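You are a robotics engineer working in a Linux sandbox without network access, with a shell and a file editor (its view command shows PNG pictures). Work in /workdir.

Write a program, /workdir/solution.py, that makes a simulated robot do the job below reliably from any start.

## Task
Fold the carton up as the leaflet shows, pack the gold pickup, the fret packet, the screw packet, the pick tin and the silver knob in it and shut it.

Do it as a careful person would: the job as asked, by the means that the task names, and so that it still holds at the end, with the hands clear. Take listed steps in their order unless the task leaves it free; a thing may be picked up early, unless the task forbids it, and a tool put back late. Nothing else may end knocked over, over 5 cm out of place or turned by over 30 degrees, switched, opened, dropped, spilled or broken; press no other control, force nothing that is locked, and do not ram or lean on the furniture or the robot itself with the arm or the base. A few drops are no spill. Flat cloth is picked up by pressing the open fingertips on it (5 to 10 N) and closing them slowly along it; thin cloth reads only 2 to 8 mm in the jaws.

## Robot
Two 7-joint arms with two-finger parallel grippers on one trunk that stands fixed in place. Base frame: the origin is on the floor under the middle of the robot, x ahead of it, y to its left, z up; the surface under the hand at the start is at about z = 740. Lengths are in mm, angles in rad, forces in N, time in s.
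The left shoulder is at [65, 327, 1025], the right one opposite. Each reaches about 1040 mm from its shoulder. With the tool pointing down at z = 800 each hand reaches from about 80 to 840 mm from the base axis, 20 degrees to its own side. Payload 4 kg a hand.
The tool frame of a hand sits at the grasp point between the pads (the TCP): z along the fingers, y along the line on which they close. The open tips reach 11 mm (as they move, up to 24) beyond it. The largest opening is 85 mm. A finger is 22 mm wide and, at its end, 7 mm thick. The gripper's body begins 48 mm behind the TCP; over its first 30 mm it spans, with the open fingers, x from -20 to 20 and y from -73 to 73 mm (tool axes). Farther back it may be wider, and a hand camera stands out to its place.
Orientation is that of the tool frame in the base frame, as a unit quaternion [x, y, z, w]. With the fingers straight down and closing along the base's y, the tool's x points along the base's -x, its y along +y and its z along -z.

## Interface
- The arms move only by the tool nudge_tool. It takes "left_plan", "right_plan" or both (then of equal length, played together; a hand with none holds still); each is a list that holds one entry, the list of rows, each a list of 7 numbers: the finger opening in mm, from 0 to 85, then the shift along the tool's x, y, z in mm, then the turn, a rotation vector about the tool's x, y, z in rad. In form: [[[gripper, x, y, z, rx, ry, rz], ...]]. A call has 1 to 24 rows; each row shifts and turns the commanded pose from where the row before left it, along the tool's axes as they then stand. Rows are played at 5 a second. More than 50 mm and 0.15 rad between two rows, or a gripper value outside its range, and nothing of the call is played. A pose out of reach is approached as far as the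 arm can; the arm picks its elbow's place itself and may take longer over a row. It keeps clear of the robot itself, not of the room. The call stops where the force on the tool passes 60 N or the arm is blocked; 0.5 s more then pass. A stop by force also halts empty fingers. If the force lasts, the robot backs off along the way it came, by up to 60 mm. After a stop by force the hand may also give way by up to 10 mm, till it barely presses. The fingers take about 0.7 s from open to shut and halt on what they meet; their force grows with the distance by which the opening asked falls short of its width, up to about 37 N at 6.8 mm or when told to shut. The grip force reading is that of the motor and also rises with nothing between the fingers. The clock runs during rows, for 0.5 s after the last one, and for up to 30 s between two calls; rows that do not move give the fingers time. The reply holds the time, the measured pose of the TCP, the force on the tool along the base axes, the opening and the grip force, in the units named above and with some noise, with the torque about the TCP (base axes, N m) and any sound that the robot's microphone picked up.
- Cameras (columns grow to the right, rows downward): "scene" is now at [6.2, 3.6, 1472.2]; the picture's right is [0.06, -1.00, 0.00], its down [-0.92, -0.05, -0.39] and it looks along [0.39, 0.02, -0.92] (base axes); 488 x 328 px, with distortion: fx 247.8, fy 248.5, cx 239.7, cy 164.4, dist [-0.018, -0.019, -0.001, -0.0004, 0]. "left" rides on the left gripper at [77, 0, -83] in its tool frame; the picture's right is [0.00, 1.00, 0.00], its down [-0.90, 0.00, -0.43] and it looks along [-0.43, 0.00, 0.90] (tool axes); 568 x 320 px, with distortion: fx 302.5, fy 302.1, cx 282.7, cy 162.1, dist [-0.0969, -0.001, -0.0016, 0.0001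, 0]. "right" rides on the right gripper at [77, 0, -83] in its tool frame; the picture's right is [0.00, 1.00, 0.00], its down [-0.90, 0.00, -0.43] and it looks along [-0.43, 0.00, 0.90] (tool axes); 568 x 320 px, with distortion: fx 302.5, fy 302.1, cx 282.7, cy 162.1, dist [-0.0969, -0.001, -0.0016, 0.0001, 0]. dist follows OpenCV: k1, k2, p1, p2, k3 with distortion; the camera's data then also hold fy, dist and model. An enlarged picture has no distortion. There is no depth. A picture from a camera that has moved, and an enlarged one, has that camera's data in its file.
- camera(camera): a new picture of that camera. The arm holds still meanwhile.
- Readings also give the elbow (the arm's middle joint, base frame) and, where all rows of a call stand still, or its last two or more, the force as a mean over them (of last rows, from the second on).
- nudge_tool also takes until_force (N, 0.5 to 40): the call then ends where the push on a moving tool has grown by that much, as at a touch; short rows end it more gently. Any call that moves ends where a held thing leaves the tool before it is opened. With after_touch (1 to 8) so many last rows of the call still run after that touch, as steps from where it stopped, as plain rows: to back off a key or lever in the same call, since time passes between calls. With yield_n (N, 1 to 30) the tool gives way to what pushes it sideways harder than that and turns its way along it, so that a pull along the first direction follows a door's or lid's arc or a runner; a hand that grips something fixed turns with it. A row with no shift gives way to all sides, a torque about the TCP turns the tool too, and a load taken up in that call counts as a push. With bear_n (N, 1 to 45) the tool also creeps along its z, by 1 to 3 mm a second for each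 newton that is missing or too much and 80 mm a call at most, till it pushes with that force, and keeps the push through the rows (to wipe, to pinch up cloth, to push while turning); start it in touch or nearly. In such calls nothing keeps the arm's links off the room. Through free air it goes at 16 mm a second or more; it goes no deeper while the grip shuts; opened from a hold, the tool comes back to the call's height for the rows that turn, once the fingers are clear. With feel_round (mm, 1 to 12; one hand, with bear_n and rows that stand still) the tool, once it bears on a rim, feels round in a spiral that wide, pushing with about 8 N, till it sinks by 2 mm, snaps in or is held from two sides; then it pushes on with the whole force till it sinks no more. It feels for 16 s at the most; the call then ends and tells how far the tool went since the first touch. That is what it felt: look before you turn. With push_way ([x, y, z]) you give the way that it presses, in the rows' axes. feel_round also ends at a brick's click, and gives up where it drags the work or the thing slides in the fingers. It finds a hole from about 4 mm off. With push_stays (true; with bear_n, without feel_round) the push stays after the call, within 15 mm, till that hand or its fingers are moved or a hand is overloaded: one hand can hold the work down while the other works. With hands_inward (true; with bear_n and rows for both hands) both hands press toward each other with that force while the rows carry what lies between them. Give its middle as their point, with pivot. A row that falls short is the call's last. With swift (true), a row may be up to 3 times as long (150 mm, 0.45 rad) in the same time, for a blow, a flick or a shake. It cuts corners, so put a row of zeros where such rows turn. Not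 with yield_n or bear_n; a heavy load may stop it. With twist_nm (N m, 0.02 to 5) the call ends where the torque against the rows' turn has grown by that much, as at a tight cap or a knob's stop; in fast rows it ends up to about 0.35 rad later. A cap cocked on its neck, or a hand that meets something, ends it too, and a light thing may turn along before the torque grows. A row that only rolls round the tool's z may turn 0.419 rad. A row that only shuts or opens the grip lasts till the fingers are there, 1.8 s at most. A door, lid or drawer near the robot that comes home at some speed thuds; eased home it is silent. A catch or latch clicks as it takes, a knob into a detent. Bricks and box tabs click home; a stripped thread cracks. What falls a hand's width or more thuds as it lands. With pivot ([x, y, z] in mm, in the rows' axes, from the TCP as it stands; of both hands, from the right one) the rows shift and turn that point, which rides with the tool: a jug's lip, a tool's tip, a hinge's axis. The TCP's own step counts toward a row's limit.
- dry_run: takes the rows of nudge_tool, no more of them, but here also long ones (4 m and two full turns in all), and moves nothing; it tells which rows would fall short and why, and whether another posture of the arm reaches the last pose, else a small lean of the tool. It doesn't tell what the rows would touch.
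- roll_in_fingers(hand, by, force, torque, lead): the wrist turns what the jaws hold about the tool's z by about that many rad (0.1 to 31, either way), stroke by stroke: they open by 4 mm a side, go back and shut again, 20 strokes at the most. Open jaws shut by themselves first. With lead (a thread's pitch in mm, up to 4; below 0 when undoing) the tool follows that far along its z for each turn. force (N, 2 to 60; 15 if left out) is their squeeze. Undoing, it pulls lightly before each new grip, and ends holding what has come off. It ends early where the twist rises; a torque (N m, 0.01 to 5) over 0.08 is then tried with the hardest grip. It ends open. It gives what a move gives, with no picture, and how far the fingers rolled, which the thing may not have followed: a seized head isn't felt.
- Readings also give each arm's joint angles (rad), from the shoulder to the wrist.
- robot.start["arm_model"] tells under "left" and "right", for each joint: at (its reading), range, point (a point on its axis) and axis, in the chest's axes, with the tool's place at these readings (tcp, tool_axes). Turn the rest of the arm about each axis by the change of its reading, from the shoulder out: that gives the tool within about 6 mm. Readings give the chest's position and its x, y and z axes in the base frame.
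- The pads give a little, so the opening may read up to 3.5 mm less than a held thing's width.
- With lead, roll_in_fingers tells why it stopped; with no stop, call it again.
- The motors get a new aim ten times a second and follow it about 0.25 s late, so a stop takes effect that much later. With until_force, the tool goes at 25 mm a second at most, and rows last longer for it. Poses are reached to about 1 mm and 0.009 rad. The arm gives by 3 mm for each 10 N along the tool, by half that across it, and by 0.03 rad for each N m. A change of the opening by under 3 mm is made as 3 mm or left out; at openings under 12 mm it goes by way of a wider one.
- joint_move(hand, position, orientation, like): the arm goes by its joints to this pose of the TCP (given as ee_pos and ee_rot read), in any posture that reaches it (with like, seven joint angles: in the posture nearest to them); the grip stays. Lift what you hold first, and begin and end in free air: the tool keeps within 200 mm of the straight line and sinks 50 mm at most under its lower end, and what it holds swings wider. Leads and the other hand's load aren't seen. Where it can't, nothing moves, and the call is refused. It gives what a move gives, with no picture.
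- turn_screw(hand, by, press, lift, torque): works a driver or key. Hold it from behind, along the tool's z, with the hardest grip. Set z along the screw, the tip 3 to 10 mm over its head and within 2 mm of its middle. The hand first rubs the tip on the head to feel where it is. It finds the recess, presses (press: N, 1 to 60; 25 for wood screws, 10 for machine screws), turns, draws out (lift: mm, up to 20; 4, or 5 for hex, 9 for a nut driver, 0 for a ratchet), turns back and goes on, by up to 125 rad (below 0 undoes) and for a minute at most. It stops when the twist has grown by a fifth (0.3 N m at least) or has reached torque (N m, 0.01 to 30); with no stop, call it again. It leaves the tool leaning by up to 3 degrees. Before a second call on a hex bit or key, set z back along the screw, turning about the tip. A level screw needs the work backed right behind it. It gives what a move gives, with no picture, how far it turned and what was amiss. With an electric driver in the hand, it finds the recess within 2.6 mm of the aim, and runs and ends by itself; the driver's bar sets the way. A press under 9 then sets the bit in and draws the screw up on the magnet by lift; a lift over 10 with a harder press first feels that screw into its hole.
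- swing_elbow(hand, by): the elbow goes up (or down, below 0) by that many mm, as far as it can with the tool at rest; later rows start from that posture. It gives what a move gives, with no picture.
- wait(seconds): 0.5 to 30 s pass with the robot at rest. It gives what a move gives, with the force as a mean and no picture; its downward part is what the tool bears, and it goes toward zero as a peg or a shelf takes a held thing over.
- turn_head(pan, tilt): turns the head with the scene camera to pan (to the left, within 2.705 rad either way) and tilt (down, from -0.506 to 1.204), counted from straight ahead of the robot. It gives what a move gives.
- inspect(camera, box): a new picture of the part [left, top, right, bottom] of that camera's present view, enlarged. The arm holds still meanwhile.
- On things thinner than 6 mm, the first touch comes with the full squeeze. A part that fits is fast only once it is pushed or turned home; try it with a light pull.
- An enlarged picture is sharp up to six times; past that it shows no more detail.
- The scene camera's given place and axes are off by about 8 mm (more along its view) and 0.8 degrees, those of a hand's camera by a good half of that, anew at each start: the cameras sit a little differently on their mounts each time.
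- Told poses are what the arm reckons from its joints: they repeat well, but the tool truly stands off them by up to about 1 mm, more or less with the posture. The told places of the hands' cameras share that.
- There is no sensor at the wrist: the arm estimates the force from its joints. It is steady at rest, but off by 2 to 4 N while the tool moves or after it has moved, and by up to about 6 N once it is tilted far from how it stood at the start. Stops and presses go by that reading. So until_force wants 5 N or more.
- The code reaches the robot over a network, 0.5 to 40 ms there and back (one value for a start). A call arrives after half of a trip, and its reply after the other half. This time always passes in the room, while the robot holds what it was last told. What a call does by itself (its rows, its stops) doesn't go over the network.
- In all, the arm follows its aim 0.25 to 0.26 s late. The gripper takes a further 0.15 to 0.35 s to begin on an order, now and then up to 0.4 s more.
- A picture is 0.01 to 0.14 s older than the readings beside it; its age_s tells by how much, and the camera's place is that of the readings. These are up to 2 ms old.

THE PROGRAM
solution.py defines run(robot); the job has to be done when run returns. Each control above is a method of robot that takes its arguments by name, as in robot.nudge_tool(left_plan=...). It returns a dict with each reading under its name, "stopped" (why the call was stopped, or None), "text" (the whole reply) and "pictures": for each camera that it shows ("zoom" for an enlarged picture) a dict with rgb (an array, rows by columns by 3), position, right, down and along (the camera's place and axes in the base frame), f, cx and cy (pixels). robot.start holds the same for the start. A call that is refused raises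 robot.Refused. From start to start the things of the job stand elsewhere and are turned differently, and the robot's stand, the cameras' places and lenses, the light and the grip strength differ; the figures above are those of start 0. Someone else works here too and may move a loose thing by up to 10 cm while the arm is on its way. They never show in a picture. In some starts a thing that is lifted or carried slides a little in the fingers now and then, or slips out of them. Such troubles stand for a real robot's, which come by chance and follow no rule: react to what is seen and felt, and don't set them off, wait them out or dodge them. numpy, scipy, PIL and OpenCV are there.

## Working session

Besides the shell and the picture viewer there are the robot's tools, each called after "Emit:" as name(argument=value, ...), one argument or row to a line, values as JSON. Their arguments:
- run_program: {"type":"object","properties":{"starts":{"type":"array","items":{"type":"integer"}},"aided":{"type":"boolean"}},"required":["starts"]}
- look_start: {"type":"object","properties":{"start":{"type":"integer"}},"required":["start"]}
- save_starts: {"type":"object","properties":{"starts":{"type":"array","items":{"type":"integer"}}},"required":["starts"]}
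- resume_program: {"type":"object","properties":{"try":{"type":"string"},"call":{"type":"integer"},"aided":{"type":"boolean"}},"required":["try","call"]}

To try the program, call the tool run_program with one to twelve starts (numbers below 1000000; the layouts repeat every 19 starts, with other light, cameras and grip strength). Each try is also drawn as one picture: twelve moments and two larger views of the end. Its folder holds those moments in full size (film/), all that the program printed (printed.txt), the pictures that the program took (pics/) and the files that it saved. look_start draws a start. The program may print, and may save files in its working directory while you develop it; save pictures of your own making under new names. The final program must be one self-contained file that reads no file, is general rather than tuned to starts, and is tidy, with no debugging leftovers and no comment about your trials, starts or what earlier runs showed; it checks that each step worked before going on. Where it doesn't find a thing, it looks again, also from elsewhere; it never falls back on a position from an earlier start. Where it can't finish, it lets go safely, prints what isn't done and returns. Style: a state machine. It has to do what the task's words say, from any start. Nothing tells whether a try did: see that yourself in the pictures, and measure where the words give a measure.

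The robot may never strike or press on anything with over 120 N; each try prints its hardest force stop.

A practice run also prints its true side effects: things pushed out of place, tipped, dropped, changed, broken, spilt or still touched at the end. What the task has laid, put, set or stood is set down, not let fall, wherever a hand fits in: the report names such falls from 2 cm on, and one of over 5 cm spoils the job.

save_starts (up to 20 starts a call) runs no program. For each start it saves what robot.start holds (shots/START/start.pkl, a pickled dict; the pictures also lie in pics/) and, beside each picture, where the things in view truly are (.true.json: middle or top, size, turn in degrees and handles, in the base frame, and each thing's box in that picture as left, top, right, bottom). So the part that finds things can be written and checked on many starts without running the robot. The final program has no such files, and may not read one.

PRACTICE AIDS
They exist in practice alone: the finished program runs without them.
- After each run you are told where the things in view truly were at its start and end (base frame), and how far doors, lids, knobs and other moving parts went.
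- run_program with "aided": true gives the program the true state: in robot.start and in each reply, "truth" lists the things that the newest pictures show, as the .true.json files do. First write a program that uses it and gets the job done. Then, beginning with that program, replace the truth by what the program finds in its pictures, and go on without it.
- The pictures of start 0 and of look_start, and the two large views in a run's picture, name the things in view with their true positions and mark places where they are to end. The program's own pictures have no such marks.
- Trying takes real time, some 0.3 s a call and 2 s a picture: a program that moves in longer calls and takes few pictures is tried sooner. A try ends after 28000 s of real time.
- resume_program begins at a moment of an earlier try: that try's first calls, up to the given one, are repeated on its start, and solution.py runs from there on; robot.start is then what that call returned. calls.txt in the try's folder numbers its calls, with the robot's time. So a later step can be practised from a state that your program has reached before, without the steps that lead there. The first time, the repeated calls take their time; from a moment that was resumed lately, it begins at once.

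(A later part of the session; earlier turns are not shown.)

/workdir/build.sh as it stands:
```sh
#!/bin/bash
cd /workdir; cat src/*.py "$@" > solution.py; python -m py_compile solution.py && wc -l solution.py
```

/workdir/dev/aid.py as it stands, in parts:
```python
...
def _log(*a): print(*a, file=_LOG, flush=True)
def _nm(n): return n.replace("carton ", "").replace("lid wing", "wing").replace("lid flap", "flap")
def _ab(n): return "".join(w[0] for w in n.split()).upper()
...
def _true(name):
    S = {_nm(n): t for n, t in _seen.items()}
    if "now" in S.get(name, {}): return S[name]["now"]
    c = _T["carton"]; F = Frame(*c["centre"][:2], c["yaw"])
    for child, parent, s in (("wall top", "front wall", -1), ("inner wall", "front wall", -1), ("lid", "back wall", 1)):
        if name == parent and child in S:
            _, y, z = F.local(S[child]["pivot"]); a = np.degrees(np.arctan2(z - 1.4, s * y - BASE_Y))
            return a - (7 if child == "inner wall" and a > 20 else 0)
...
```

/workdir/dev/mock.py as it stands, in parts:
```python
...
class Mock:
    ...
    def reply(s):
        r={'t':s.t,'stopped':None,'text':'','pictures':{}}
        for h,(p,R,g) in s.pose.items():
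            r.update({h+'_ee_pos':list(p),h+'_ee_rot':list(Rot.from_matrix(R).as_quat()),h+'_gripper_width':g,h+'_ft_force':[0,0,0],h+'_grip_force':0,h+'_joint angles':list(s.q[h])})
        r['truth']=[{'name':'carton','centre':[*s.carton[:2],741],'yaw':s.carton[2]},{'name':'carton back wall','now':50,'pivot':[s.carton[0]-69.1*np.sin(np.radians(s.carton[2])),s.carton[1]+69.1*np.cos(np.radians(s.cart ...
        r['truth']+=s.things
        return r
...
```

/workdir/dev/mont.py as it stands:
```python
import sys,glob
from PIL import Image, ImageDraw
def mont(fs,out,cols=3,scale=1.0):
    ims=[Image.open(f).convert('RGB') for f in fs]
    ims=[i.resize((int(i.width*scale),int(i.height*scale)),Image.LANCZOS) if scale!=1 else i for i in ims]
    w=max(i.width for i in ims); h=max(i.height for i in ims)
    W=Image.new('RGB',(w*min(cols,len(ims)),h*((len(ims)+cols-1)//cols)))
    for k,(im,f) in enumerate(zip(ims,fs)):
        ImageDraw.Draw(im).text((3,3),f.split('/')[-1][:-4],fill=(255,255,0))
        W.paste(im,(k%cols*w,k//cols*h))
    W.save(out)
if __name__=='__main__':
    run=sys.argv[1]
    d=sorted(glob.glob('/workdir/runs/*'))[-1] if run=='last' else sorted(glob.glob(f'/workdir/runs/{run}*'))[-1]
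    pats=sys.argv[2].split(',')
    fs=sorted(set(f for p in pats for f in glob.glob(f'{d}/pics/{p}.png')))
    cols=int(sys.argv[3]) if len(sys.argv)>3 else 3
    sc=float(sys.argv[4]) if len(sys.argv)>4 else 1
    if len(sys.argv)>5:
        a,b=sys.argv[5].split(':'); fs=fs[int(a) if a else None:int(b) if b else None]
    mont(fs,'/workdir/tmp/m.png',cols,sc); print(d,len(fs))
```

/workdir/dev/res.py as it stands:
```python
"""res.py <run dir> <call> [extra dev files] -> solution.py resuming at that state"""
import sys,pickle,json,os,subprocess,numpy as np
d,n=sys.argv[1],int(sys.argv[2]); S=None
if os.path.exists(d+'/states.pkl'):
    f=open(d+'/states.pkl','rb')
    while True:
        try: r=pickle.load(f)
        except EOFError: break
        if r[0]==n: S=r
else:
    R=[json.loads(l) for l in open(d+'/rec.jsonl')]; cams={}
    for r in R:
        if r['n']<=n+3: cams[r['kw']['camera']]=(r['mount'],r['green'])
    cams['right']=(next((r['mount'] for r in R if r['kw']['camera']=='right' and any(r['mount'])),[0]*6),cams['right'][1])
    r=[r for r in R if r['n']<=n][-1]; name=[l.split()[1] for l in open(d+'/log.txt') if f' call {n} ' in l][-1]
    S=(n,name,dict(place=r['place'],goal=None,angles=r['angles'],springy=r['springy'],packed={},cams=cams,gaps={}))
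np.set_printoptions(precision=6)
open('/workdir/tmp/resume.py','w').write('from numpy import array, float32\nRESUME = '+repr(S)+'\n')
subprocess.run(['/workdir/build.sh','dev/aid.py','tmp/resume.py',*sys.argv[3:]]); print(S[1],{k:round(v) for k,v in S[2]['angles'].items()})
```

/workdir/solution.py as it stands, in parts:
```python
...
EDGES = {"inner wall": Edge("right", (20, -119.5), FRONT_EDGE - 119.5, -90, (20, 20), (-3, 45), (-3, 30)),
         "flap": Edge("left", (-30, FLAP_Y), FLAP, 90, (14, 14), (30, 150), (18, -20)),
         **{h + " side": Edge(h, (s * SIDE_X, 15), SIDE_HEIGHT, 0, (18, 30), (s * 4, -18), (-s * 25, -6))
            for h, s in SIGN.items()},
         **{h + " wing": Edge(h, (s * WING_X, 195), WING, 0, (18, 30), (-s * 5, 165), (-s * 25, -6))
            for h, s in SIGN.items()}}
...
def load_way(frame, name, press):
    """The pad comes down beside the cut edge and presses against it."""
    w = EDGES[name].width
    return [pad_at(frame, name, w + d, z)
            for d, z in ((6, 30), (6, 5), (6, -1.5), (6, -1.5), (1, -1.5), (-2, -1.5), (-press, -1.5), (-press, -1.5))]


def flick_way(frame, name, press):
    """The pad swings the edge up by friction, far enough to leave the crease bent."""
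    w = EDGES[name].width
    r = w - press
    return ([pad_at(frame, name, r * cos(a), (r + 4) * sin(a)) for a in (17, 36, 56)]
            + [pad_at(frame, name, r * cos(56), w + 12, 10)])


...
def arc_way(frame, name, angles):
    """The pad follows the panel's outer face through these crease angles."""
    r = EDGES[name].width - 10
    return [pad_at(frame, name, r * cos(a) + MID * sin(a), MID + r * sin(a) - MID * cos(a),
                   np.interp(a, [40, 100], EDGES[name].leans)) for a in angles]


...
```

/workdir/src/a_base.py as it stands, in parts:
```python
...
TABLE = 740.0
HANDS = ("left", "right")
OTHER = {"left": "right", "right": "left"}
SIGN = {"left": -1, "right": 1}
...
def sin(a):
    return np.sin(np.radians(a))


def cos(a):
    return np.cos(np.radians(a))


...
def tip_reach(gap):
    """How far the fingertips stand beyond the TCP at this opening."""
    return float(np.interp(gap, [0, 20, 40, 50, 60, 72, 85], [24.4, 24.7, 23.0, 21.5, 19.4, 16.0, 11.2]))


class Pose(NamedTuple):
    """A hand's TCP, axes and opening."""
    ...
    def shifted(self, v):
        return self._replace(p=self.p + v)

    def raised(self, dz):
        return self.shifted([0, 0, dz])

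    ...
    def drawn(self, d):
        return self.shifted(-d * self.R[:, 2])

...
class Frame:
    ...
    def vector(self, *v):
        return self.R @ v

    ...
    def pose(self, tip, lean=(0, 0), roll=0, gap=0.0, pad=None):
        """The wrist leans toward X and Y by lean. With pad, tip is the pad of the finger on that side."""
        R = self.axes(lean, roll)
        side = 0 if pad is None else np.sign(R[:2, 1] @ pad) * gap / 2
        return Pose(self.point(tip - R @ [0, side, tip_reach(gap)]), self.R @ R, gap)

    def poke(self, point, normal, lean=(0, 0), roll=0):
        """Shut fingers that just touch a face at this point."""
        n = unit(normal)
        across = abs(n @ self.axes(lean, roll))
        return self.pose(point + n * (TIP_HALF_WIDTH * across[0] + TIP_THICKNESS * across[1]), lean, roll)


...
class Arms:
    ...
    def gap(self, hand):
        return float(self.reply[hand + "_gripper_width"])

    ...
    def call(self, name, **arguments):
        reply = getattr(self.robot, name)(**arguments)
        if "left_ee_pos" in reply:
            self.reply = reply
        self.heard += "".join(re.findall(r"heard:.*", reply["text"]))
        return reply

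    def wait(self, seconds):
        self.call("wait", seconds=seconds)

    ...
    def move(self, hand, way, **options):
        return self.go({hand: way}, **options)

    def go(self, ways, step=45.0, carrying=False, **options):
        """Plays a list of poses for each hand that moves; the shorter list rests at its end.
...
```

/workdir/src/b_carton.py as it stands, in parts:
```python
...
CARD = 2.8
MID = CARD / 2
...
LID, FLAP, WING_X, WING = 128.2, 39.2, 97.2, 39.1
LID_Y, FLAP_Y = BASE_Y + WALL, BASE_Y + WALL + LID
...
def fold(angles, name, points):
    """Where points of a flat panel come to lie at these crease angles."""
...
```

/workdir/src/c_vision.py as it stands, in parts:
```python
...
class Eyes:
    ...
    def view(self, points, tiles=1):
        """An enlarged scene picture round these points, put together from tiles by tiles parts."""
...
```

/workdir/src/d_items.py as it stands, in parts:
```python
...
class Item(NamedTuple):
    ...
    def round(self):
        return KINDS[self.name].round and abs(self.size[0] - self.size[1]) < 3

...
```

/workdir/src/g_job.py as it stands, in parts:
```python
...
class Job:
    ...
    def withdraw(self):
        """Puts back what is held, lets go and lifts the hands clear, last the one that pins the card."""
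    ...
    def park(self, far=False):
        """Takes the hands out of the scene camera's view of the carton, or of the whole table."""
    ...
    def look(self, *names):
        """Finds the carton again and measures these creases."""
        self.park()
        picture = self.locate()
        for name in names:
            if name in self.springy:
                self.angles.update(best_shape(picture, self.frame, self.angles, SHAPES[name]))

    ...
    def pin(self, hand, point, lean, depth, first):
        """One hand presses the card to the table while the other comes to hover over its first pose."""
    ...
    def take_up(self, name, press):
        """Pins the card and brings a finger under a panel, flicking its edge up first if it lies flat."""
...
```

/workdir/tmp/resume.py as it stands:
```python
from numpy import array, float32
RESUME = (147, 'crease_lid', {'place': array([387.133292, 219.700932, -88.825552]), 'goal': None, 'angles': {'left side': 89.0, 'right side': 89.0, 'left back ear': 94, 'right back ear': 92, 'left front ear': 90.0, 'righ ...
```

View /workdir/tmp/m.png

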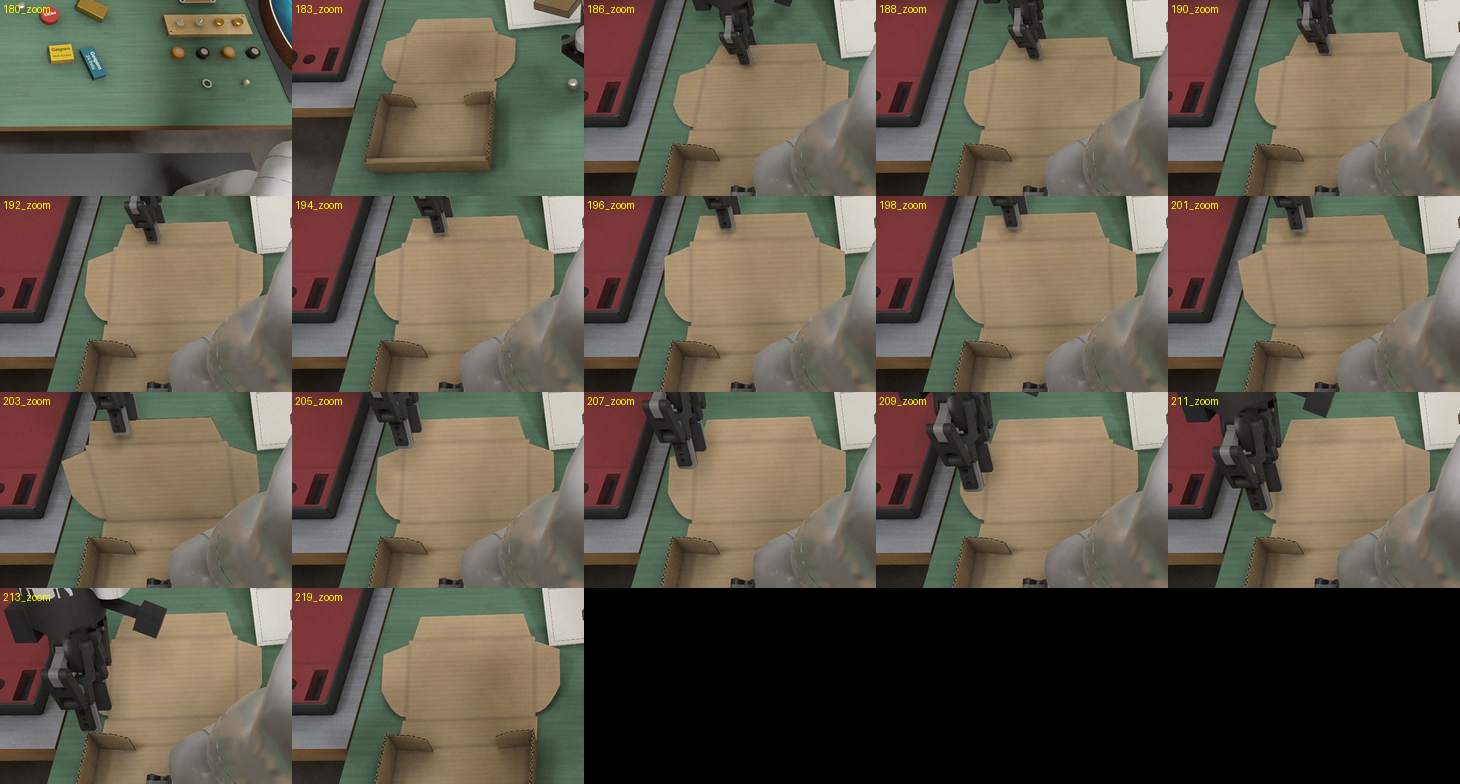

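```bash
cd /workdir; cat > tmp/h.py <<'E'
def _ang():
    out = " ".join(f"{_ab(_nm(n))}={t['now']:.0f}" for n, t in sorted(_seen.items()) if abs(t.get("now", 0)) > 1.5 and any(w in n for w in ("back wall", "lid")))
    return out + " | " + " ".join(f"{n[0]}~{_true(n):.0f}" for n in ("back wall",) if _true(n) is not None)
B = (0, 110, 90, 150)
def _peek(arms, tag, box=None):
    if not _T: return
    j = _JOB[0]
    if box is None: arms.call("camera", camera="scene")
    else: j.eyes.view(j.frame.point(np.array(box[:3]) + box[3] * np.array([[1, 1, 0], [-1, -1, 0], [1, -1, 0], [-1, 1, 0]])))
    L = lambda h: f"{h[0]}: F{(j.frame.R.T @ arms.reply[h + '_ft_force']).round().astype(int)} g{arms.gap(h):.0f}"
    _log("   peek", _N[0], tag, _ang(), *(int(v) for v in _T["carton"]["centre"]), _T["carton"]["yaw"], *(L(h) for h in HANDS if arms.aim[h].p[2] < TABLE + 180))
E
cat > tmp/x.py <<'E'
def under_wing(frame, back, lid, r=16, lean=40, off=0):
    angles = {"back wall": back, "lid": lid, "left wing": 40}
    point, beyond = fold(angles, "left wing", np.array([[-WING_X - r, LID_Y + 85, z] for z in (0, -1.0)]))
    return frame.poke(point + off * (beyond - point), beyond - point, (-lean, 0))
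def _main(j, state):
    j.look()
    frame, arms = j.frame, j.arms
    edge = EDGES["left wing"]
    load = load_way(frame, "left wing", 10)
    j.pin("right", edge.pin, edge.pin_lean, 16, load[0])
    pinned = arms.aim["right"]
    arms.go({"left": load, "right": [pinned] * 5 + [pinned.shifted(frame.vector(-6, 0, 0))]})
    arms.move("left", flick_way(frame, "left wing", 10))
    arms.go({"left": [frame.pose([-165, 200, 50], (-25, 0))], "right": [pinned, pinned.raised(90)]})
    _peek(arms, "flicked", B)
    j.pin("right", (20, 25), (22, -20), 14, frame.pose([-160, 201, 6], (-40, 0)))
    arms.move("left", [frame.pose([-160, 201, 6], (-40, 0)), frame.pose([-122, 201, 5], (-40, 0))], step=25); _peek(arms, "under", B)
    stations = ((5, 3), (12, 7), (22, 10), (35, 13), (48, 15), (62, 17), (75, 20), (88, 23))
    for b, l in stations:
        arms.move("left", [under_wing(frame, b, l)], step=25); _peek(arms, b, B)
    arms.wait(5)
    way = [under_wing(frame, b, l) for b, l in ((75, 16), (60, 10), (45, 4), (35, 0))]
    arms.move("left", way + [way[-1].shifted(frame.vector(-45, 10, 0))], step=25)
    j.withdraw(); j.angles["back wall"] = 45; j.park(); _peek(arms, "rest", B)
E
python dev/res.py runs/064_start125 147 tmp/h.py tmp/x.py
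```

```text
1926 solution.py
crease_lid {'left side': 89, 'right side': 89, 'left back ear': 94, 'right back ear': 92, 'left front ear': 90, 'right front ear': 90, 'front wall': 90, 'wall top': 80, 'inner wall': 100}
```

Emit:
resume_program(
  try="064_start125",
  call=147,
  aided=true,
)

```text
start 125: the program ran to its end; ended at 361 s after 34 calls; force stops 0; side effects: none; picture: runs/069_start125/film.png
truly, at the start (base frame, mm): carton middle [431.0, 157.0, 741.0], turned -57.0 degrees; gold pickup middle [485.0, -200.0, 751.0], turned 147.0 degrees; carton inside top [433.0, 158.0, 743.0], turned -57.0 degrees; fret packet middle [347.0, -183.0, 749.0], turned -162.0 degrees; screw packet middle [368.0, -115.0, 750.0], turned -85.0 degrees; pick tin middle [469.0, -96.0, 748.0], turned 103.0 degrees; silver knob middle [494.0, -30.0, 750.0], turned -160.0 degrees; carton lid middle [583.0, 255.0, 741.0], turned to -0.0 degrees (shut 90.0, open 0.0); carton back wall middle [509.0, 207.0, 741.0], turned to -0.0 degrees (shut 90.0, open 0.0); carton left lid wing middle [523.0, 353.0, 741.0], turned to 0.0 degrees (shut 90.0, open 0.0); carton left back ear middle [441.0, 312.0, 741.0], turned to 0.0 degrees (shut 90.0, open 0.0); carton lid flap middle [653.0, 300.0, 741.0], turned to 0.0 degrees (shut 90.0, open 0.0); thumbwheel post middle [440.0, -394.0, 760.0], turned -90.0 degrees; carton right lid wing middle [647.0, 160.0, 741.0], turned to 0.0 degrees (shut 90.0, open 0.0); carton right back ear middle [576.0, 102.0, 741.0], turned to 0.0 degrees (shut 90.0, open 0.0); amber volume knob middle [370.0, -375.0, 748.0], turned -90.0 degrees
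truly, at the end (base frame, mm): carton middle [386.0, 219.0, 742.0], turned -91.0 degrees; gold pickup middle [485.0, -200.0, 751.0], turned 147.0 degrees; carton inside top [388.0, 219.0, 743.0], turned -91.0 degrees; fret packet middle [347.0, -183.0, 749.0], turned -162.0 degrees; screw packet middle [368.0, -115.0, 750.0], turned -85.0 degrees; pick tin middle [469.0, -96.0, 748.0], turned 103.0 degrees; silver knob middle [494.0, -30.0, 750.0], turned -160.0 degrees; carton left side middle [389.0, 320.0, 765.0], turned to 89.2 degrees (shut 90.0, open 0.0); carton left back ear middle [451.0, 293.0, 765.0], turned to 96.0 degrees (shut 90.0, open 0.0); carton right side middle [384.0, 117.0, 765.0], turned to 89.2 degrees (shut 90.0, open 0.0); carton right back ear middle [448.0, 142.0, 765.0], turned to 94.5 degrees (shut 90.0, open 0.0); carton wall top middle [320.0, 220.0, 789.0], turned to 85.6 degrees (shut 90.0, open 0.0); carton left lid wing middle [572.0, 327.0, 748.0], turned to 22.8 degrees (shut 90.0, open 0.0); carton inner wall middle [324.0, 220.0, 766.0], turned to 93.5 degrees (shut 90.0, open 0.0); carton front wall middle [317.0, 220.0, 765.0], turned to 89.4 degrees (shut 90.0, open 0.0); care case middle [648.0, 504.0, 756.0], turned -87.0 degrees
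truly, parts that move: carton lid turns from 90 (shut) to 0 (open) degrees: -0 at the start, -0.1 to 0.1 on the way, -0.1 at the end; carton back wall turns from 90 (shut) to 0 (open) degrees: -0 at the start, -0.1 to 0.1 on the way, 0 at the end; carton left lid wing turns from 90 (shut) to 0 (open) degrees: 0 at the start, 0 to 25.6 on the way, 22.8 at the end; carton left back ear turns from 90 (shut) to 0 (open) degrees: 0 at the start, 0 to 96 on the way, 96 at the end; carton lid flap turns from 90 (shut) to 0 (open) degrees: 0 at the start, 0 to 0.1 on the way, 0.1 at the end; carton right lid wing turns from 90 (shut) to 0 (open) degrees: 0 at the start, 0 to 0.2 on the way, 0.2 at the end; carton right back ear turns from 90 (shut) to 0 (open) degrees: 0 at the start, 0 to 94.6 on the way, 94.5 at the end; carton left side turns from 90 (shut) to 0 (open) degrees: 89.2 at the start, 89.2 to 89.2 on the way, 89.2 at the end
81s LW=23 |  {}
```

```bash
cd /workdir; cat runs/$(ls runs | tail -1)/log.txt | cut -c1-170; python dev/mont.py last '*zoom' 4 0.6 2:
```

```text
   post 149 [-74  43 -90 110  45  76 150] [ 69  23  42 101 -17  63 159] 
   fit [387.2 219.7 -88.8] share 1.00 err [-0.8 -0.3  0.2] tilt 0 |  | 
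   pin 151 right (5, 165) [-2.4 -5.  19.1] [ 38  61  -7  67 -19  33 155] [ 352. -109. 1232.]
   peek 155 flicked LW=22 | b~-0 388 221 742 -89.0 l: F[-1  2  0] g0 r: F[ 1 -1 -1] g0
   joints 156 pin:1339 < _pn:1882 < _main:1918 left [-57.  81. -82.  73.  40.  75. 170.]
   pin 156 right (20, 25) [-1.1 -5.  17.6] [ 64  48   8 102 -16   1 137] [ 204.  -52. 1306.]
   peek 158 under LW=21 | b~0 389 222 741 -89.0 l: F[-20   0  14] g0 r: F[ 5 -1 17] g0
   peek 160 5 LW=25 | b~0 388 220 741 -92.0 l: F[-3  1  0] g0 r: F[ 4 -4 16] g0
   peek 162 12 LW=23 | b~0 388 220 741 -92.0 l: F[-1  1 -1] g0 r: F[ 5 -4 16] g0
   peek 164 22 LW=23 | b~0 388 220 741 -92.0 l: F[-3  2 -1] g0 r: F[ 5 -4 16] g0
   peek 166 35 LW=23 | b~0 388 220 741 -92.0 l: F[-2  1 -2] g0 r: F[ 5 -4 16] g0
   peek 168 48 LW=23 | b~0 388 221 741 -92.0 l: F[-2  2 -1] g0 r: F[ 4 -4 16] g0
   peek 170 62 LW=23 | b~0 388 221 741 -92.0 l: F[-1  1  0] g0 r: F[ 4 -4 16] g0
   peek 172 75  | b~0 388 221 741 -92.0 l: F[-2  3  0] g0 r: F[ 4 -3 16] g0
   peek 174 88  | b~0 388 221 741 -92.0 l: F[-2  1  0] g0 r: F[ 4 -4 16] g0
   joints 176 _mv2:1886 < _main:1925 left [-59.  81. -81.  76.  39.  74. 170.]
   post 179 [-74  45 -92 110  47  78 148] [ 56  21  23 100 -10  61 151] 
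   peek 180 rest LW=23 |  386 219 742 -91.0
   peek 181 end LW=23 |  386 219 742 -91.0
/workdir/runs/069_start125 11
```

View /workdir/tmp/m.png

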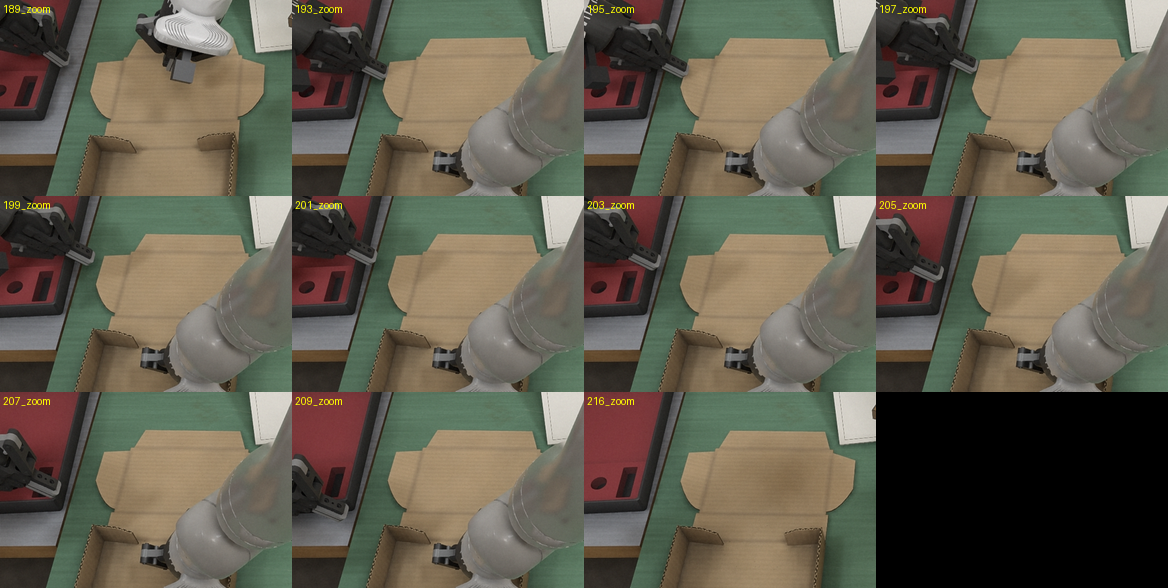

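```bash
cd /workdir; cat > tmp/x.py <<'E'
def at_flap_edge(frame, back, lid, press, depth, lean=8):
    angles = {"back wall": back, "lid": lid, "flap": lid / 5}
    edge = fold(angles, "flap", np.array([[-30, FLAP_Y + FLAP, 0.0]]))[0]
    steep = back + 1.2 * lid
    down = np.array([0, cos(max(steep, 90 - lean)), sin(max(steep, 90 - lean))])
    return frame.pose(edge - depth * down - press * np.array([0, cos(back + lid), sin(back + lid)]), (0, lean), 90, 36, (0, 1))
ST = ((1, 3, 7, 2), (4, 7, 7, 2), (9, 11, 6, 2), (15, 15, 5, 2), (23, 19, 4, 3), (33, 22, 3, 5), (45, 25, 2, 10), (60, 28, 1, 15), (75, 30, 0, 18), (88, 32, 0, 20))
def _main(j, state):
    j.look()
    frame, arms = j.frame, j.arms
    load = load_way(frame, "flap", 7)
    j.pin("right", (35, -10), (22, -22), 16, load[0])
    arms.move("left", load); _peek(arms, "load", B)
    for s in ST:
        arms.move("left", [at_flap_edge(frame, *s)], step=25); _peek(arms, s[:2], B)
    arms.wait(5)
    way = [at_flap_edge(frame, b, l, 0, 20) for b, l in ((75, 25), (60, 19), (45, 12), (36, 5))]
    arms.move("left", way + [way[-1].shifted(frame.vector(0, 12, 0)), way[-1].shifted(frame.vector(0, 12, 90))], step=25)
    j.withdraw(); j.angles["back wall"] = 45; j.park(); _peek(arms, "rest", B)
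E
python dev/res.py runs/064_start125 147 tmp/h.py tmp/x.py
```

```text
1921 solution.py
crease_lid {'left side': 89, 'right side': 89, 'left back ear': 94, 'right back ear': 92, 'left front ear': 90, 'right front ear': 90, 'front wall': 90, 'wall top': 80, 'inner wall': 100}
```

Emit:
resume_program(
  try="064_start125",
  call=147,
  aided=true,
)

```text
start 125: the program ran to its end; ended at 358 s after 32 calls; force stops 0; side effects: none; picture: runs/070_start125/film.png
truly, at the start (base frame, mm): carton middle [431.0, 157.0, 741.0], turned -57.0 degrees; gold pickup middle [485.0, -200.0, 751.0], turned 147.0 degrees; carton inside top [433.0, 158.0, 743.0], turned -57.0 degrees; fret packet middle [347.0, -183.0, 749.0], turned -162.0 degrees; screw packet middle [368.0, -115.0, 750.0], turned -85.0 degrees; pick tin middle [469.0, -96.0, 748.0], turned 103.0 degrees; silver knob middle [494.0, -30.0, 750.0], turned -160.0 degrees; carton lid middle [583.0, 255.0, 741.0], turned to -0.0 degrees (shut 90.0, open 0.0); carton back wall middle [509.0, 207.0, 741.0], turned to -0.0 degrees (shut 90.0, open 0.0); carton left lid wing middle [523.0, 353.0, 741.0], turned to 0.0 degrees (shut 90.0, open 0.0); carton left back ear middle [441.0, 312.0, 741.0], turned to 0.0 degrees (shut 90.0, open 0.0); carton lid flap middle [653.0, 300.0, 741.0], turned to 0.0 degrees (shut 90.0, open 0.0); thumbwheel post middle [440.0, -394.0, 760.0], turned -90.0 degrees; carton right lid wing middle [647.0, 160.0, 741.0], turned to 0.0 degrees (shut 90.0, open 0.0); carton right back ear middle [576.0, 102.0, 741.0], turned to 0.0 degrees (shut 90.0, open 0.0); amber volume knob middle [370.0, -375.0, 748.0], turned -90.0 degrees
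truly, at the end (base frame, mm): carton middle [380.0, 209.0, 742.0], turned -88.0 degrees; gold pickup middle [485.0, -200.0, 751.0], turned 147.0 degrees; carton inside top [382.0, 209.0, 743.0], turned -88.0 degrees; fret packet middle [347.0, -183.0, 749.0], turned -162.0 degrees; screw packet middle [368.0, -115.0, 750.0], turned -85.0 degrees; pick tin middle [469.0, -96.0, 748.0], turned 103.0 degrees; silver knob middle [494.0, -30.0, 750.0], turned -160.0 degrees; carton left side middle [378.0, 310.0, 765.0], turned to 89.2 degrees (shut 90.0, open 0.0); carton left back ear middle [441.0, 286.0, 765.0], turned to 96.0 degrees (shut 90.0, open 0.0); carton right side middle [383.0, 107.0, 765.0], turned to 88.9 degrees (shut 90.0, open 0.0); carton right back ear middle [446.0, 135.0, 765.0], turned to 94.5 degrees (shut 90.0, open 0.0); carton right front ear middle [317.0, 134.0, 766.0], turned to 89.6 degrees (shut 90.0, open 0.0); carton left lid wing middle [561.0, 328.0, 742.0], turned to 0.0 degrees (shut 90.0, open 0.0); carton wall top middle [314.0, 207.0, 789.0], turned to 85.6 degrees (shut 90.0, open 0.0); carton inner wall middle [318.0, 207.0, 766.0], turned to 93.5 degrees (shut 90.0, open 0.0); carton front wall middle [311.0, 207.0, 765.0], turned to 89.4 degrees (shut 90.0, open 0.0)
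truly, parts that move: carton lid turns from 90 (shut) to 0 (open) degrees: -0 at the start, -0.6 to 10.5 on the way, -0.3 at the end; carton back wall turns from 90 (shut) to 0 (open) degrees: -0 at the start, -0 to 8.6 on the way, 0 at the end; carton left lid wing turns from 90 (shut) to 0 (open) degrees: 0 at the start, 0 to 0 on the way, 0 at the end; carton left back ear turns from 90 (shut) to 0 (open) degrees: 0 at the start, 0 to 96 on the way, 96 at the end; carton lid flap turns from 90 (shut) to 0 (open) degrees: 0 at the start, 0 to 2.4 on the way, 1 at the end; carton right lid wing turns from 90 (shut) to 0 (open) degrees: 0 at the start, 0 to 0 on the way, 0 at the end; carton right back ear turns from 90 (shut) to 0 (open) degrees: 0 at the start, 0 to 94.6 on the way, 94.5 at the end; carton left side turns from 90 (shut) to 0 (open) degrees: 89.2 at the start, 89.2 to 89.2 on the way, 89.2 at the end
70s  |  {}
```

```bash
cd /workdir; cat runs/$(ls runs | tail -1)/log.txt | cut -c1-170; python dev/mont.py last '*zoom' 4 0.6 2:
```

```text
   post 149 [-74  43 -90 110  45  76 150] [ 68  23  42 101 -17  63 160] 
   fit [387.2 219.7 -88.8] share 1.00 err [-0.8 -0.3  0.2] tilt 0 |  | 
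   pin 151 right (35, -10) [ 0.4  0.1 25.7] [ 72  46  13 107 -27  -1 144] [ 160.  -42. 1315.]
   peek 153 load  | b~0 387 221 742 -88.0 l: F[-2  9  0] g37 r: F[-1  0 26] g0
   peek 155 (1, 3) L=2 | b~2 386 221 742 -88.0 l: F[-4  8  0] g37 r: F[-1  0 26] g0
   peek 157 (4, 7) BW=5 L=6 | b~5 386 221 742 -88.0 l: F[-5  8 -1] g37 r: F[-1  0 25] g0
   peek 159 (9, 11) BW=9 L=10 F=2 | b~9 386 221 742 -88.0 l: F[-3  6  0] g37 r: F[ 0  0 26] g0
   peek 161 (15, 15)  | b~0 386 221 742 -88.0 l: F[-1  1  1] g36 r: F[-1  0 26] g0
   peek 163 (23, 19)  | b~0 386 221 742 -88.0 l: F[-1  1  0] g36 r: F[-1 -1 26] g0
   peek 165 (33, 22)  | b~0 386 221 742 -88.0 r: F[-1 -1 26] g0
   peek 167 (45, 25)  | b~0 386 221 742 -88.0 r: F[-1 -1 26] g0
   peek 169 (60, 28)  | b~0 386 221 742 -88.0 r: F[-1 -1 26] g0
   peek 171 (75, 30)  | b~0 386 221 742 -88.0 r: F[-1 -1 26] g0
   peek 173 (88, 32)  | b~0 386 221 742 -88.0 r: F[-2  0 26] g0
   post 177 [-75  42 -89 110  44  74 152] [ 69  24  43 101 -18  63 160] 
   peek 178 rest  |  380 209 742 -88.0
   peek 179 end  |  380 209 742 -88.0
/workdir/runs/070_start125 12
```

```bash
cd /workdir; cat > tmp/x.py <<'E'
def at_flap_edge(frame, back, lid, press, depth, lean=14, gap=70):
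    angles = {"back wall": back, "lid": lid, "flap": lid / 6}
    edge = fold(angles, "flap", np.array([[-30, FLAP_Y + FLAP, 0.0]]))[0]
    steep = max(back + 1.2 * lid, 90 - lean)
    return frame.pose(edge - depth * np.array([0, cos(steep), sin(steep)]) - press * np.array([0, cos(back + lid), sin(back + lid)]), (0, lean), 90, gap, (0, 1))
ST = ((5, 14, 6, 18), (12, 18, 6, 18), (22, 21, 5, 18), (33, 24, 4, 18), (45, 26, 3, 18), (60, 29, 1, 20), (75, 31, 0, 20), (88, 33, 0, 20))
def _main(j, state):
    j.look()
    frame, arms = j.frame, j.arms
    load = load_way(frame, "flap", 8)
    j.pin("right", (35, -10), (22, -22), 16, load[0])
    arms.move("left", load)
    arms.move("left", [at_flap_edge(frame, b, l, p, 2, 6.5, 36) for b, l, p in ((1, 5, 8), (2, 14, 8), (2, 24, 8), (1, 34, 7), (0, 42, 6), (0, 42, 6))]); _peek(arms, "flick", B)
    arms.move("left", [at_flap_edge(frame, 0, 25, -6, 0, 10, 50), at_flap_edge(frame, 0, 12, -14, -10), at_flap_edge(frame, 0, 10, -14, 20)]); _peek(arms, "off", B)
    arms.move("left", [at_flap_edge(frame, 0, 10, 6, 20)] * 2, step=15); _peek(arms, "on", B)
    for s in ST:
        arms.move("left", [at_flap_edge(frame, *s)], step=25); _peek(arms, s[:2], B)
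    arms.wait(5)
    way = [at_flap_edge(frame, b, l, 0, 20) for b, l in ((75, 25), (60, 19), (45, 12), (36, 5))]
    arms.move("left", way + [way[-1].shifted(frame.vector(0, 12, 0)), way[-1].shifted(frame.vector(0, 12, 90))], step=25)
    j.withdraw(); j.angles["back wall"] = 45; j.park(); _peek(arms, "rest", B)
E
python dev/res.py runs/064_start125 147 tmp/h.py tmp/x.py
```

```text
1923 solution.py
crease_lid {'left side': 89, 'right side': 89, 'left back ear': 94, 'right back ear': 92, 'left front ear': 90, 'right front ear': 90, 'front wall': 90, 'wall top': 80, 'inner wall': 100}
```

Emit:
resume_program(
  try="064_start125",
  call=147,
  aided=true,
)

```text
start 125: the program ran to its end; ended at 360 s after 33 calls; force stops 0; side effects: none; picture: runs/071_start125/film.png
truly, at the start (base frame, mm): carton middle [431.0, 157.0, 741.0], turned -57.0 degrees; gold pickup middle [485.0, -200.0, 751.0], turned 147.0 degrees; carton inside top [433.0, 158.0, 743.0], turned -57.0 degrees; fret packet middle [347.0, -183.0, 749.0], turned -162.0 degrees; screw packet middle [368.0, -115.0, 750.0], turned -85.0 degrees; pick tin middle [469.0, -96.0, 748.0], turned 103.0 degrees; silver knob middle [494.0, -30.0, 750.0], turned -160.0 degrees; carton lid middle [583.0, 255.0, 741.0], turned to -0.0 degrees (shut 90.0, open 0.0); carton back wall middle [509.0, 207.0, 741.0], turned to -0.0 degrees (shut 90.0, open 0.0); carton left lid wing middle [523.0, 353.0, 741.0], turned to 0.0 degrees (shut 90.0, open 0.0); carton left back ear middle [441.0, 312.0, 741.0], turned to 0.0 degrees (shut 90.0, open 0.0); carton lid flap middle [653.0, 300.0, 741.0], turned to 0.0 degrees (shut 90.0, open 0.0); thumbwheel post middle [440.0, -394.0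, 760.0], turned -90.0 degrees; carton right lid wing middle [647.0, 160.0, 741.0], turned to 0.0 degrees (shut 90.0, open 0.0); carton right back ear middle [576.0, 102.0, 741.0], turned to 0.0 degrees (shut 90.0, open 0.0); amber volume knob middle [370.0, -375.0, 748.0], turned -90.0 degrees
truly, at the end (base frame, mm): carton middle [379.0, 209.0, 741.0], turned -87.0 degrees; gold pickup middle [485.0, -200.0, 751.0], turned 147.0 degrees; carton inside top [381.0, 210.0, 743.0], turned -87.0 degrees; fret packet middle [347.0, -183.0, 749.0], turned -162.0 degrees; screw packet middle [368.0, -115.0, 750.0], turned -85.0 degrees; pick tin middle [469.0, -96.0, 748.0], turned 103.0 degrees; silver knob middle [494.0, -30.0, 750.0], turned -160.0 degrees; carton left lid wing middle [518.0, 331.0, 822.0], turned to 0.0 degrees (shut 90.0, open 0.0); carton left side middle [374.0, 311.0, 765.0], turned to 89.2 degrees (shut 90.0, open 0.0); carton left back ear middle [438.0, 288.0, 765.0], turned to 96.0 degrees (shut 90.0, open 0.0); carton right side middle [384.0, 108.0, 765.0], turned to 88.9 degrees (shut 90.0, open 0.0); carton right lid wing middle [529.0, 102.0, 822.0], turned to 0.1 degrees (shut 90.0, open 0.0); carton right front ear middle [317.0, 134.0, 766.0], turned to 89.6 degrees (shut 90.0, open 0.0); carton right back ear middle [446.0, 137.0, 765.0], turned to 94.5 degrees (shut 90.0, open 0.0); carton lid flap middle [565.0, 219.0, 891.0], turned to 1.4 degrees (shut 90.0, open 0.0); carton lid middle [522.0, 216.0, 819.0], turned to 28.8 degrees (shut 90.0, open 0.0)
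truly, parts that move: carton lid turns from 90 (shut) to 0 (open) degrees: -0 at the start, -0 to 59.2 on the way, 28.8 at the end; carton back wall turns from 90 (shut) to 0 (open) degrees: -0 at the start, -0 to 65.2 on the way, 30.3 at the end; carton left lid wing turns from 90 (shut) to 0 (open) degrees: 0 at the start, 0 to 0 on the way, 0 at the end; carton left back ear turns from 90 (shut) to 0 (open) degrees: 0 at the start, 0 to 96 on the way, 96 at the end; carton lid flap turns from 90 (shut) to 0 (open) degrees: 0 at the start, 0 to 5.4 on the way, 1.4 at the end; carton right lid wing turns from 90 (shut) to 0 (open) degrees: 0 at the start, 0 to 0.1 on the way, 0.1 at the end; carton right back ear turns from 90 (shut) to 0 (open) degrees: 0 at the start, 0 to 94.6 on the way, 94.5 at the end; carton left side turns from 90 (shut) to 0 (open) degrees: 89.2 at the start, 89.2 to 89.2 on the way, 89.2 at the end
77s L=29 | b~30 {}
```

```bash
cd /workdir; cat runs/$(ls runs | tail -1)/log.txt | cut -c1-170; python dev/mont.py last '*zoom' 4 0.6 2:
```

```text
   post 149 [-75  43 -91 110  45  76 151] [ 67  23  40 101 -17  63 159] 
   fit [387.1 219.6 -88.8] share 1.00 err [-0.9 -0.4  0.2] tilt 0 |  | 
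   pin 151 right (35, -10) [ 0.  -1.1 25. ] [ 71  46  12 107 -31  -1 147] [ 162.  -43. 1315.]
   peek 154 flick BW=2 L=39 F=5 | b~2 386 221 741 -88.0 l: F[-4  7  3] g37 r: F[ 0  0 25] g0
   peek 156 off L=11 | b~0 386 221 742 -88.0 l: F[0 1 1] g70 r: F[ 0 -1 25] g0
   peek 158 on L=11 | b~0 386 221 742 -88.0 l: F[-1  5  1] g71 r: F[-1  0 25] g0
   peek 160 (5, 14) BW=2 L=19 | b~2 386 221 742 -88.0 l: F[-2  2 -1] g70 r: F[-1  0 25] g0
   peek 162 (12, 18) BW=7 L=25 | b~7 386 221 742 -88.0 l: F[-2  2 -1] g70 r: F[ 0  0 24] g0
   peek 164 (22, 21) BW=12 L=33 F=2 | b~12 386 221 742 -88.0 l: F[-1  2  0] g70 r: F[ 0  0 24] g0
   peek 166 (33, 24) BW=19 L=40 F=2 | b~19 385 221 742 -88.0 l: F[-2  2  1] g71 r: F[ 0 -1 25] g0
   peek 168 (45, 26) BW=30 L=44 F=3 | b~30 385 221 742 -88.0 r: F[ 0 -1 24] g0
   peek 170 (60, 29) BW=42 L=50 F=2 | b~42 385 221 742 -88.0 r: F[ 0 -1 26] g0
   peek 172 (75, 31) BW=54 L=54 F=2 | b~54 385 221 742 -88.0 r: F[ 0 -1 26] g0
   peek 174 (88, 33) BW=65 L=59 F=2 | b~65 385 221 742 -88.0 r: F[ 0 -1 26] g0
   post 178 [-75  42 -90 110  44  75 151] [ 69  23  43 101 -18  63 160] 
   peek 179 rest L=29 | b~30 379 209 741 -87.0
   peek 180 end L=29 | b~30 379 209 741 -87.0
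/workdir/runs/071_start125 12
```

```bash
cd /workdir; cat > tmp/w.py <<'E'
UPRIGHT = {"back wall": 70, "lid": 20}
def astride(frame, hand, angles, name, tip, wrist, gap):
    origin, ahead, inward = fold(angles, name, np.array(tip) + [[0, 0, MID], [*wrist, MID], [0, 0, MID + 1]])
    y, z = SIGN[hand] * (origin - inward), origin - ahead
    return Pose(frame.point(origin - z * tip_reach(gap)), frame.R @ np.c_[np.cross(y, z), y, z], gap)
def at_wing(frame, hand, stand, angle, r, gap, spare=0.0, slant=65, y=LID_Y + 85):
    s = SIGN[hand]
    return astride(frame, hand, {**stand, hand + " wing": angle}, hand + " wing", [s * (WING_X + r), y, spare / 2], [s * cos(slant), sin(slant)], gap + spare)
def squeeze(frame, hand, angle, spare=0.0):
    half = 90 - angle / 2
    return at_wing(frame, hand, UPRIGHT, -half, 10 - 30 * cos(half), 60 * sin(half) + CARD * cos(half) - 1, spare)
def handle(frame, back, spare=0.0, slant=28):
    return at_wing(frame, "left", {"back wall": back}, 55, 15, 0, spare, slant, 186)
def exp_raise(j):
    frame, arms = j.frame, j.arms
    EDGES["left wing"] = EDGES["left wing"]._replace(roll=180)
    j.take_up("left wing", 10)
    arms.move("left", arc_way(frame, "left wing", [30, 45]) + [handle(frame, 0, 30, 10)] + [handle(frame, 0, 30)] + [handle(frame, 0)] * 4); _peek(arms, "pinched", B)
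    down = [frame.poke(np.array([35, -10, CARD + z]), [0, 0, 1], (20, -15)) for z in (90, 12, *np.linspace(5, -14, 5), -14)]
    arms.move("right", [arms.aim["right"].raised(20), arms.aim["right"].raised(100)] + down)
    for a in (20, 45, 65, 88):
        arms.move("left", [handle(frame, b) for b in np.linspace(a - 14, a, 3)]); _peek(arms, a, B)
    arms.wait(5)
    arms.move("left", [handle(frame, b) for b in (80, 72, 64, 56, 48)] + [handle(frame, 48, 30)] * 3 + [handle(frame, 48, 30).drawn(50)])
    j.withdraw(); j.angles.update({"back wall": 45, "lid": 0, "left wing": 30}); j.springy.update(("back wall", "lid")); j.look(); _peek(arms, "rest", B)
def exp_wing(j, hand, peeks=True):
    frame, arms, s = j.frame, j.arms, SIGN[hand]
    pk = (lambda t: _peek(arms, t, (s * 70, 80, 120, 110))) if peeks else (lambda t: None)
    start = squeeze(frame, hand, 66, 33)
    entry = [start.shifted(frame.vector(s * x, y, z)) for x, y, z in ((50, 130, 40), (50, 130, -42), (22, 122, -42), (22, 100, -38), (15, 60, -14), (0, 0, 0))]
    j.pin(OTHER[hand], (-s * 5, 20), (-s * 20, -15), 18, entry[0]); j.springy.add(hand + " wing")
    arms.move(hand, entry[:3]); pk("behind")
    arms.move(hand, entry[3:], step=25); pk("upright")
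    arms.move(hand, [at_wing(frame, hand, UPRIGHT, -15, 2, 14, 70)] + [at_wing(frame, hand, UPRIGHT, 15, 18, 2, d) for d in (50, 30, 12, -2, -2, -2)]); pk("pinch")
    arms.move(hand, [at_wing(frame, hand, UPRIGHT, a, 18, 0) for a in (40, 65, 90, 112, 112, 112)]); pk("rolled")
    arms.move(hand, [at_wing(frame, hand, UPRIGHT, a, 18, 0) for a in (90, 70, 55)] + [at_wing(frame, hand, UPRIGHT, 50, 18, 4, d) for d in (20, 40, 60)]
              + [at_wing(frame, hand, UPRIGHT, 20, 6, 8, 70), at_wing(frame, hand, UPRIGHT, -20, 0, 22, 62), start]); pk("astride")
    for angles in ((66, 66, 78, 90), (102, 114, 126), (138, 150, 163, 163)):
        arms.move(hand, [squeeze(frame, hand, a) for a in angles for _ in range(2)]); pk(angles[-1])
    arms.wait(10)
    arms.move(hand, [squeeze(frame, hand, a, 10) for a in (140, 120, 100, 80)] + entry[::-1], step=30)
    j.withdraw(); j.angles[hand + " wing"] = 95; j.look(); _peek(arms, "rest", B)
def at_flap(frame, back, angle, spare=0.0):
    return astride(frame, "left", {"back wall": back, "flap": angle}, "flap", [-35, FLAP_Y + 5, -spare / 2], [0, 1], 4 + spare)
def exp_flap(j):
    frame, arms = j.frame, j.arms
    way = [at_flap(frame, b, 65, 66) for b in (72, 62, 52, 42)]
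    j.pin("right", (45, -15), (22, -10), 14, way[0]); j.springy.add("flap")
    arms.move("left", way, step=25); _peek(arms, "landed", B)
    arms.move("left", [at_flap(frame, 42, 65, d) for d in (55, 44, 33, 22, 11, 0, 0)]); _peek(arms, "closed", B)
    arms.move("left", [at_flap(frame, 42, a) for a in (80, 95, 108, 108)]); _peek(arms, "bent", B)
    arms.move("left", [at_flap(frame, 42, 65, d) for d in (0, 20, 40)] + [at_flap(frame, 50, 65, 40), at_flap(frame, 50, 65, 40).drawn(50)])
    j.withdraw(); j.angles["flap"] = 48; j.look(); _peek(arms, "rest", B)
E
cat > tmp/x.py <<'E'
def _main(j, state):
    j.look(); exp_raise(j); _log("== next", _N[0]); exp_wing(j, "right"); _log("== next", _N[0]); exp_wing(j, "left", False); _log("== next", _N[0]); exp_flap(j)
E
python dev/res.py runs/064_start125 147 tmp/h.py tmp/w.py tmp/x.py
```

```text
1957 solution.py
crease_lid {'left side': 89, 'right side': 89, 'left back ear': 94, 'right back ear': 92, 'left front ear': 90, 'right front ear': 90, 'front wall': 90, 'wall top': 80, 'inner wall': 100}
```

Emit:
resume_program(
  try="064_start125",
  call=147,
  aided=true,
)

```text
start 125: the program ran to its end; ended at 490 s after 82 calls; force stops 0; side effects: none; picture: runs/072_start125/film.png
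truly, at the start (base frame, mm): carton middle [431.0, 157.0, 741.0], turned -57.0 degrees; gold pickup middle [485.0, -200.0, 751.0], turned 147.0 degrees; carton inside top [433.0, 158.0, 743.0], turned -57.0 degrees; fret packet middle [347.0, -183.0, 749.0], turned -162.0 degrees; screw packet middle [368.0, -115.0, 750.0], turned -85.0 degrees; pick tin middle [469.0, -96.0, 748.0], turned 103.0 degrees; silver knob middle [494.0, -30.0, 750.0], turned -160.0 degrees; carton lid middle [583.0, 255.0, 741.0], turned to -0.0 degrees (shut 90.0, open 0.0); carton back wall middle [509.0, 207.0, 741.0], turned to -0.0 degrees (shut 90.0, open 0.0); carton left lid wing middle [523.0, 353.0, 741.0], turned to 0.0 degrees (shut 90.0, open 0.0); carton left back ear middle [441.0, 312.0, 741.0], turned to 0.0 degrees (shut 90.0, open 0.0); carton lid flap middle [653.0, 300.0, 741.0], turned to 0.0 degrees (shut 90.0, open 0.0); thumbwheel post middle [440.0, -394.0, 760.0], turned -90.0 degrees; carton right lid wing middle [647.0, 160.0, 741.0], turned to 0.0 degrees (shut 90.0, open 0.0); carton right back ear middle [576.0, 102.0, 741.0], turned to 0.0 degrees (shut 90.0, open 0.0); amber volume knob middle [370.0, -375.0, 748.0], turned -90.0 degrees
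truly, at the end (base frame, mm): carton middle [384.0, 208.0, 741.0], turned -91.0 degrees; gold pickup middle [485.0, -200.0, 751.0], turned 147.0 degrees; carton inside top [386.0, 208.0, 743.0], turned -91.0 degrees; fret packet middle [347.0, -183.0, 749.0], turned -162.0 degrees; screw packet middle [368.0, -115.0, 750.0], turned -85.0 degrees; pick tin middle [469.0, -96.0, 748.0], turned 103.0 degrees; silver knob middle [494.0, -30.0, 750.0], turned -160.0 degrees; carton left side middle [385.0, 310.0, 765.0], turned to 89.1 degrees (shut 90.0, open 0.0); carton left lid wing middle [546.0, 319.0, 810.0], turned to 29.7 degrees (shut 90.0, open 0.0); carton right side middle [383.0, 106.0, 765.0], turned to 88.9 degrees (shut 90.0, open 0.0); carton left back ear middle [448.0, 283.0, 765.0], turned to 95.9 degrees (shut 90.0, open 0.0); carton right lid wing middle [540.0, 100.0, 816.0], turned to 59.8 degrees (shut 90.0, open 0.0); carton right back ear middle [447.0, 132.0, 765.0], turned to 94.4 degrees (shut 90.0, open 0.0); carton right front ear middle [317.0, 136.0, 766.0], turned to 89.6 degrees (shut 90.0, open 0.0); carton wall top middle [318.0, 209.0, 789.0], turned to 85.5 degrees (shut 90.0, open 0.0); carton inner wall middle [322.0, 209.0, 766.0], turned to 93.6 degrees (shut 90.0, open 0.0)
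truly, parts that move: carton lid turns from 90 (shut) to 0 (open) degrees: -0 at the start, -2.1 to 13 on the way, -1.6 at the end; carton back wall turns from 90 (shut) to 0 (open) degrees: -0 at the start, -0.1 to 87.7 on the way, 32.5 at the end; carton left lid wing turns from 90 (shut) to 0 (open) degrees: 0 at the start, 0 to 54.9 on the way, 29.7 at the end; carton left back ear turns from 90 (shut) to 0 (open) degrees: 0 at the start, 0 to 96 on the way, 95.9 at the end; carton lid flap turns from 90 (shut) to 0 (open) degrees: 0 at the start, 0 to 0.1 on the way, 0 at the end; carton right lid wing turns from 90 (shut) to 0 (open) degrees: 0 at the start, 0 to 111.5 on the way, 59.8 at the end; carton right back ear turns from 90 (shut) to 0 (open) degrees: 0 at the start, 0 to 94.6 on the way, 94.4 at the end; carton left side turns from 90 (shut) to 0 (open) degrees: 89.2 at the start, 89.1 to 89.2 on the way, 89.1 at the end
284s LW=30 RW=60 |  {}
```

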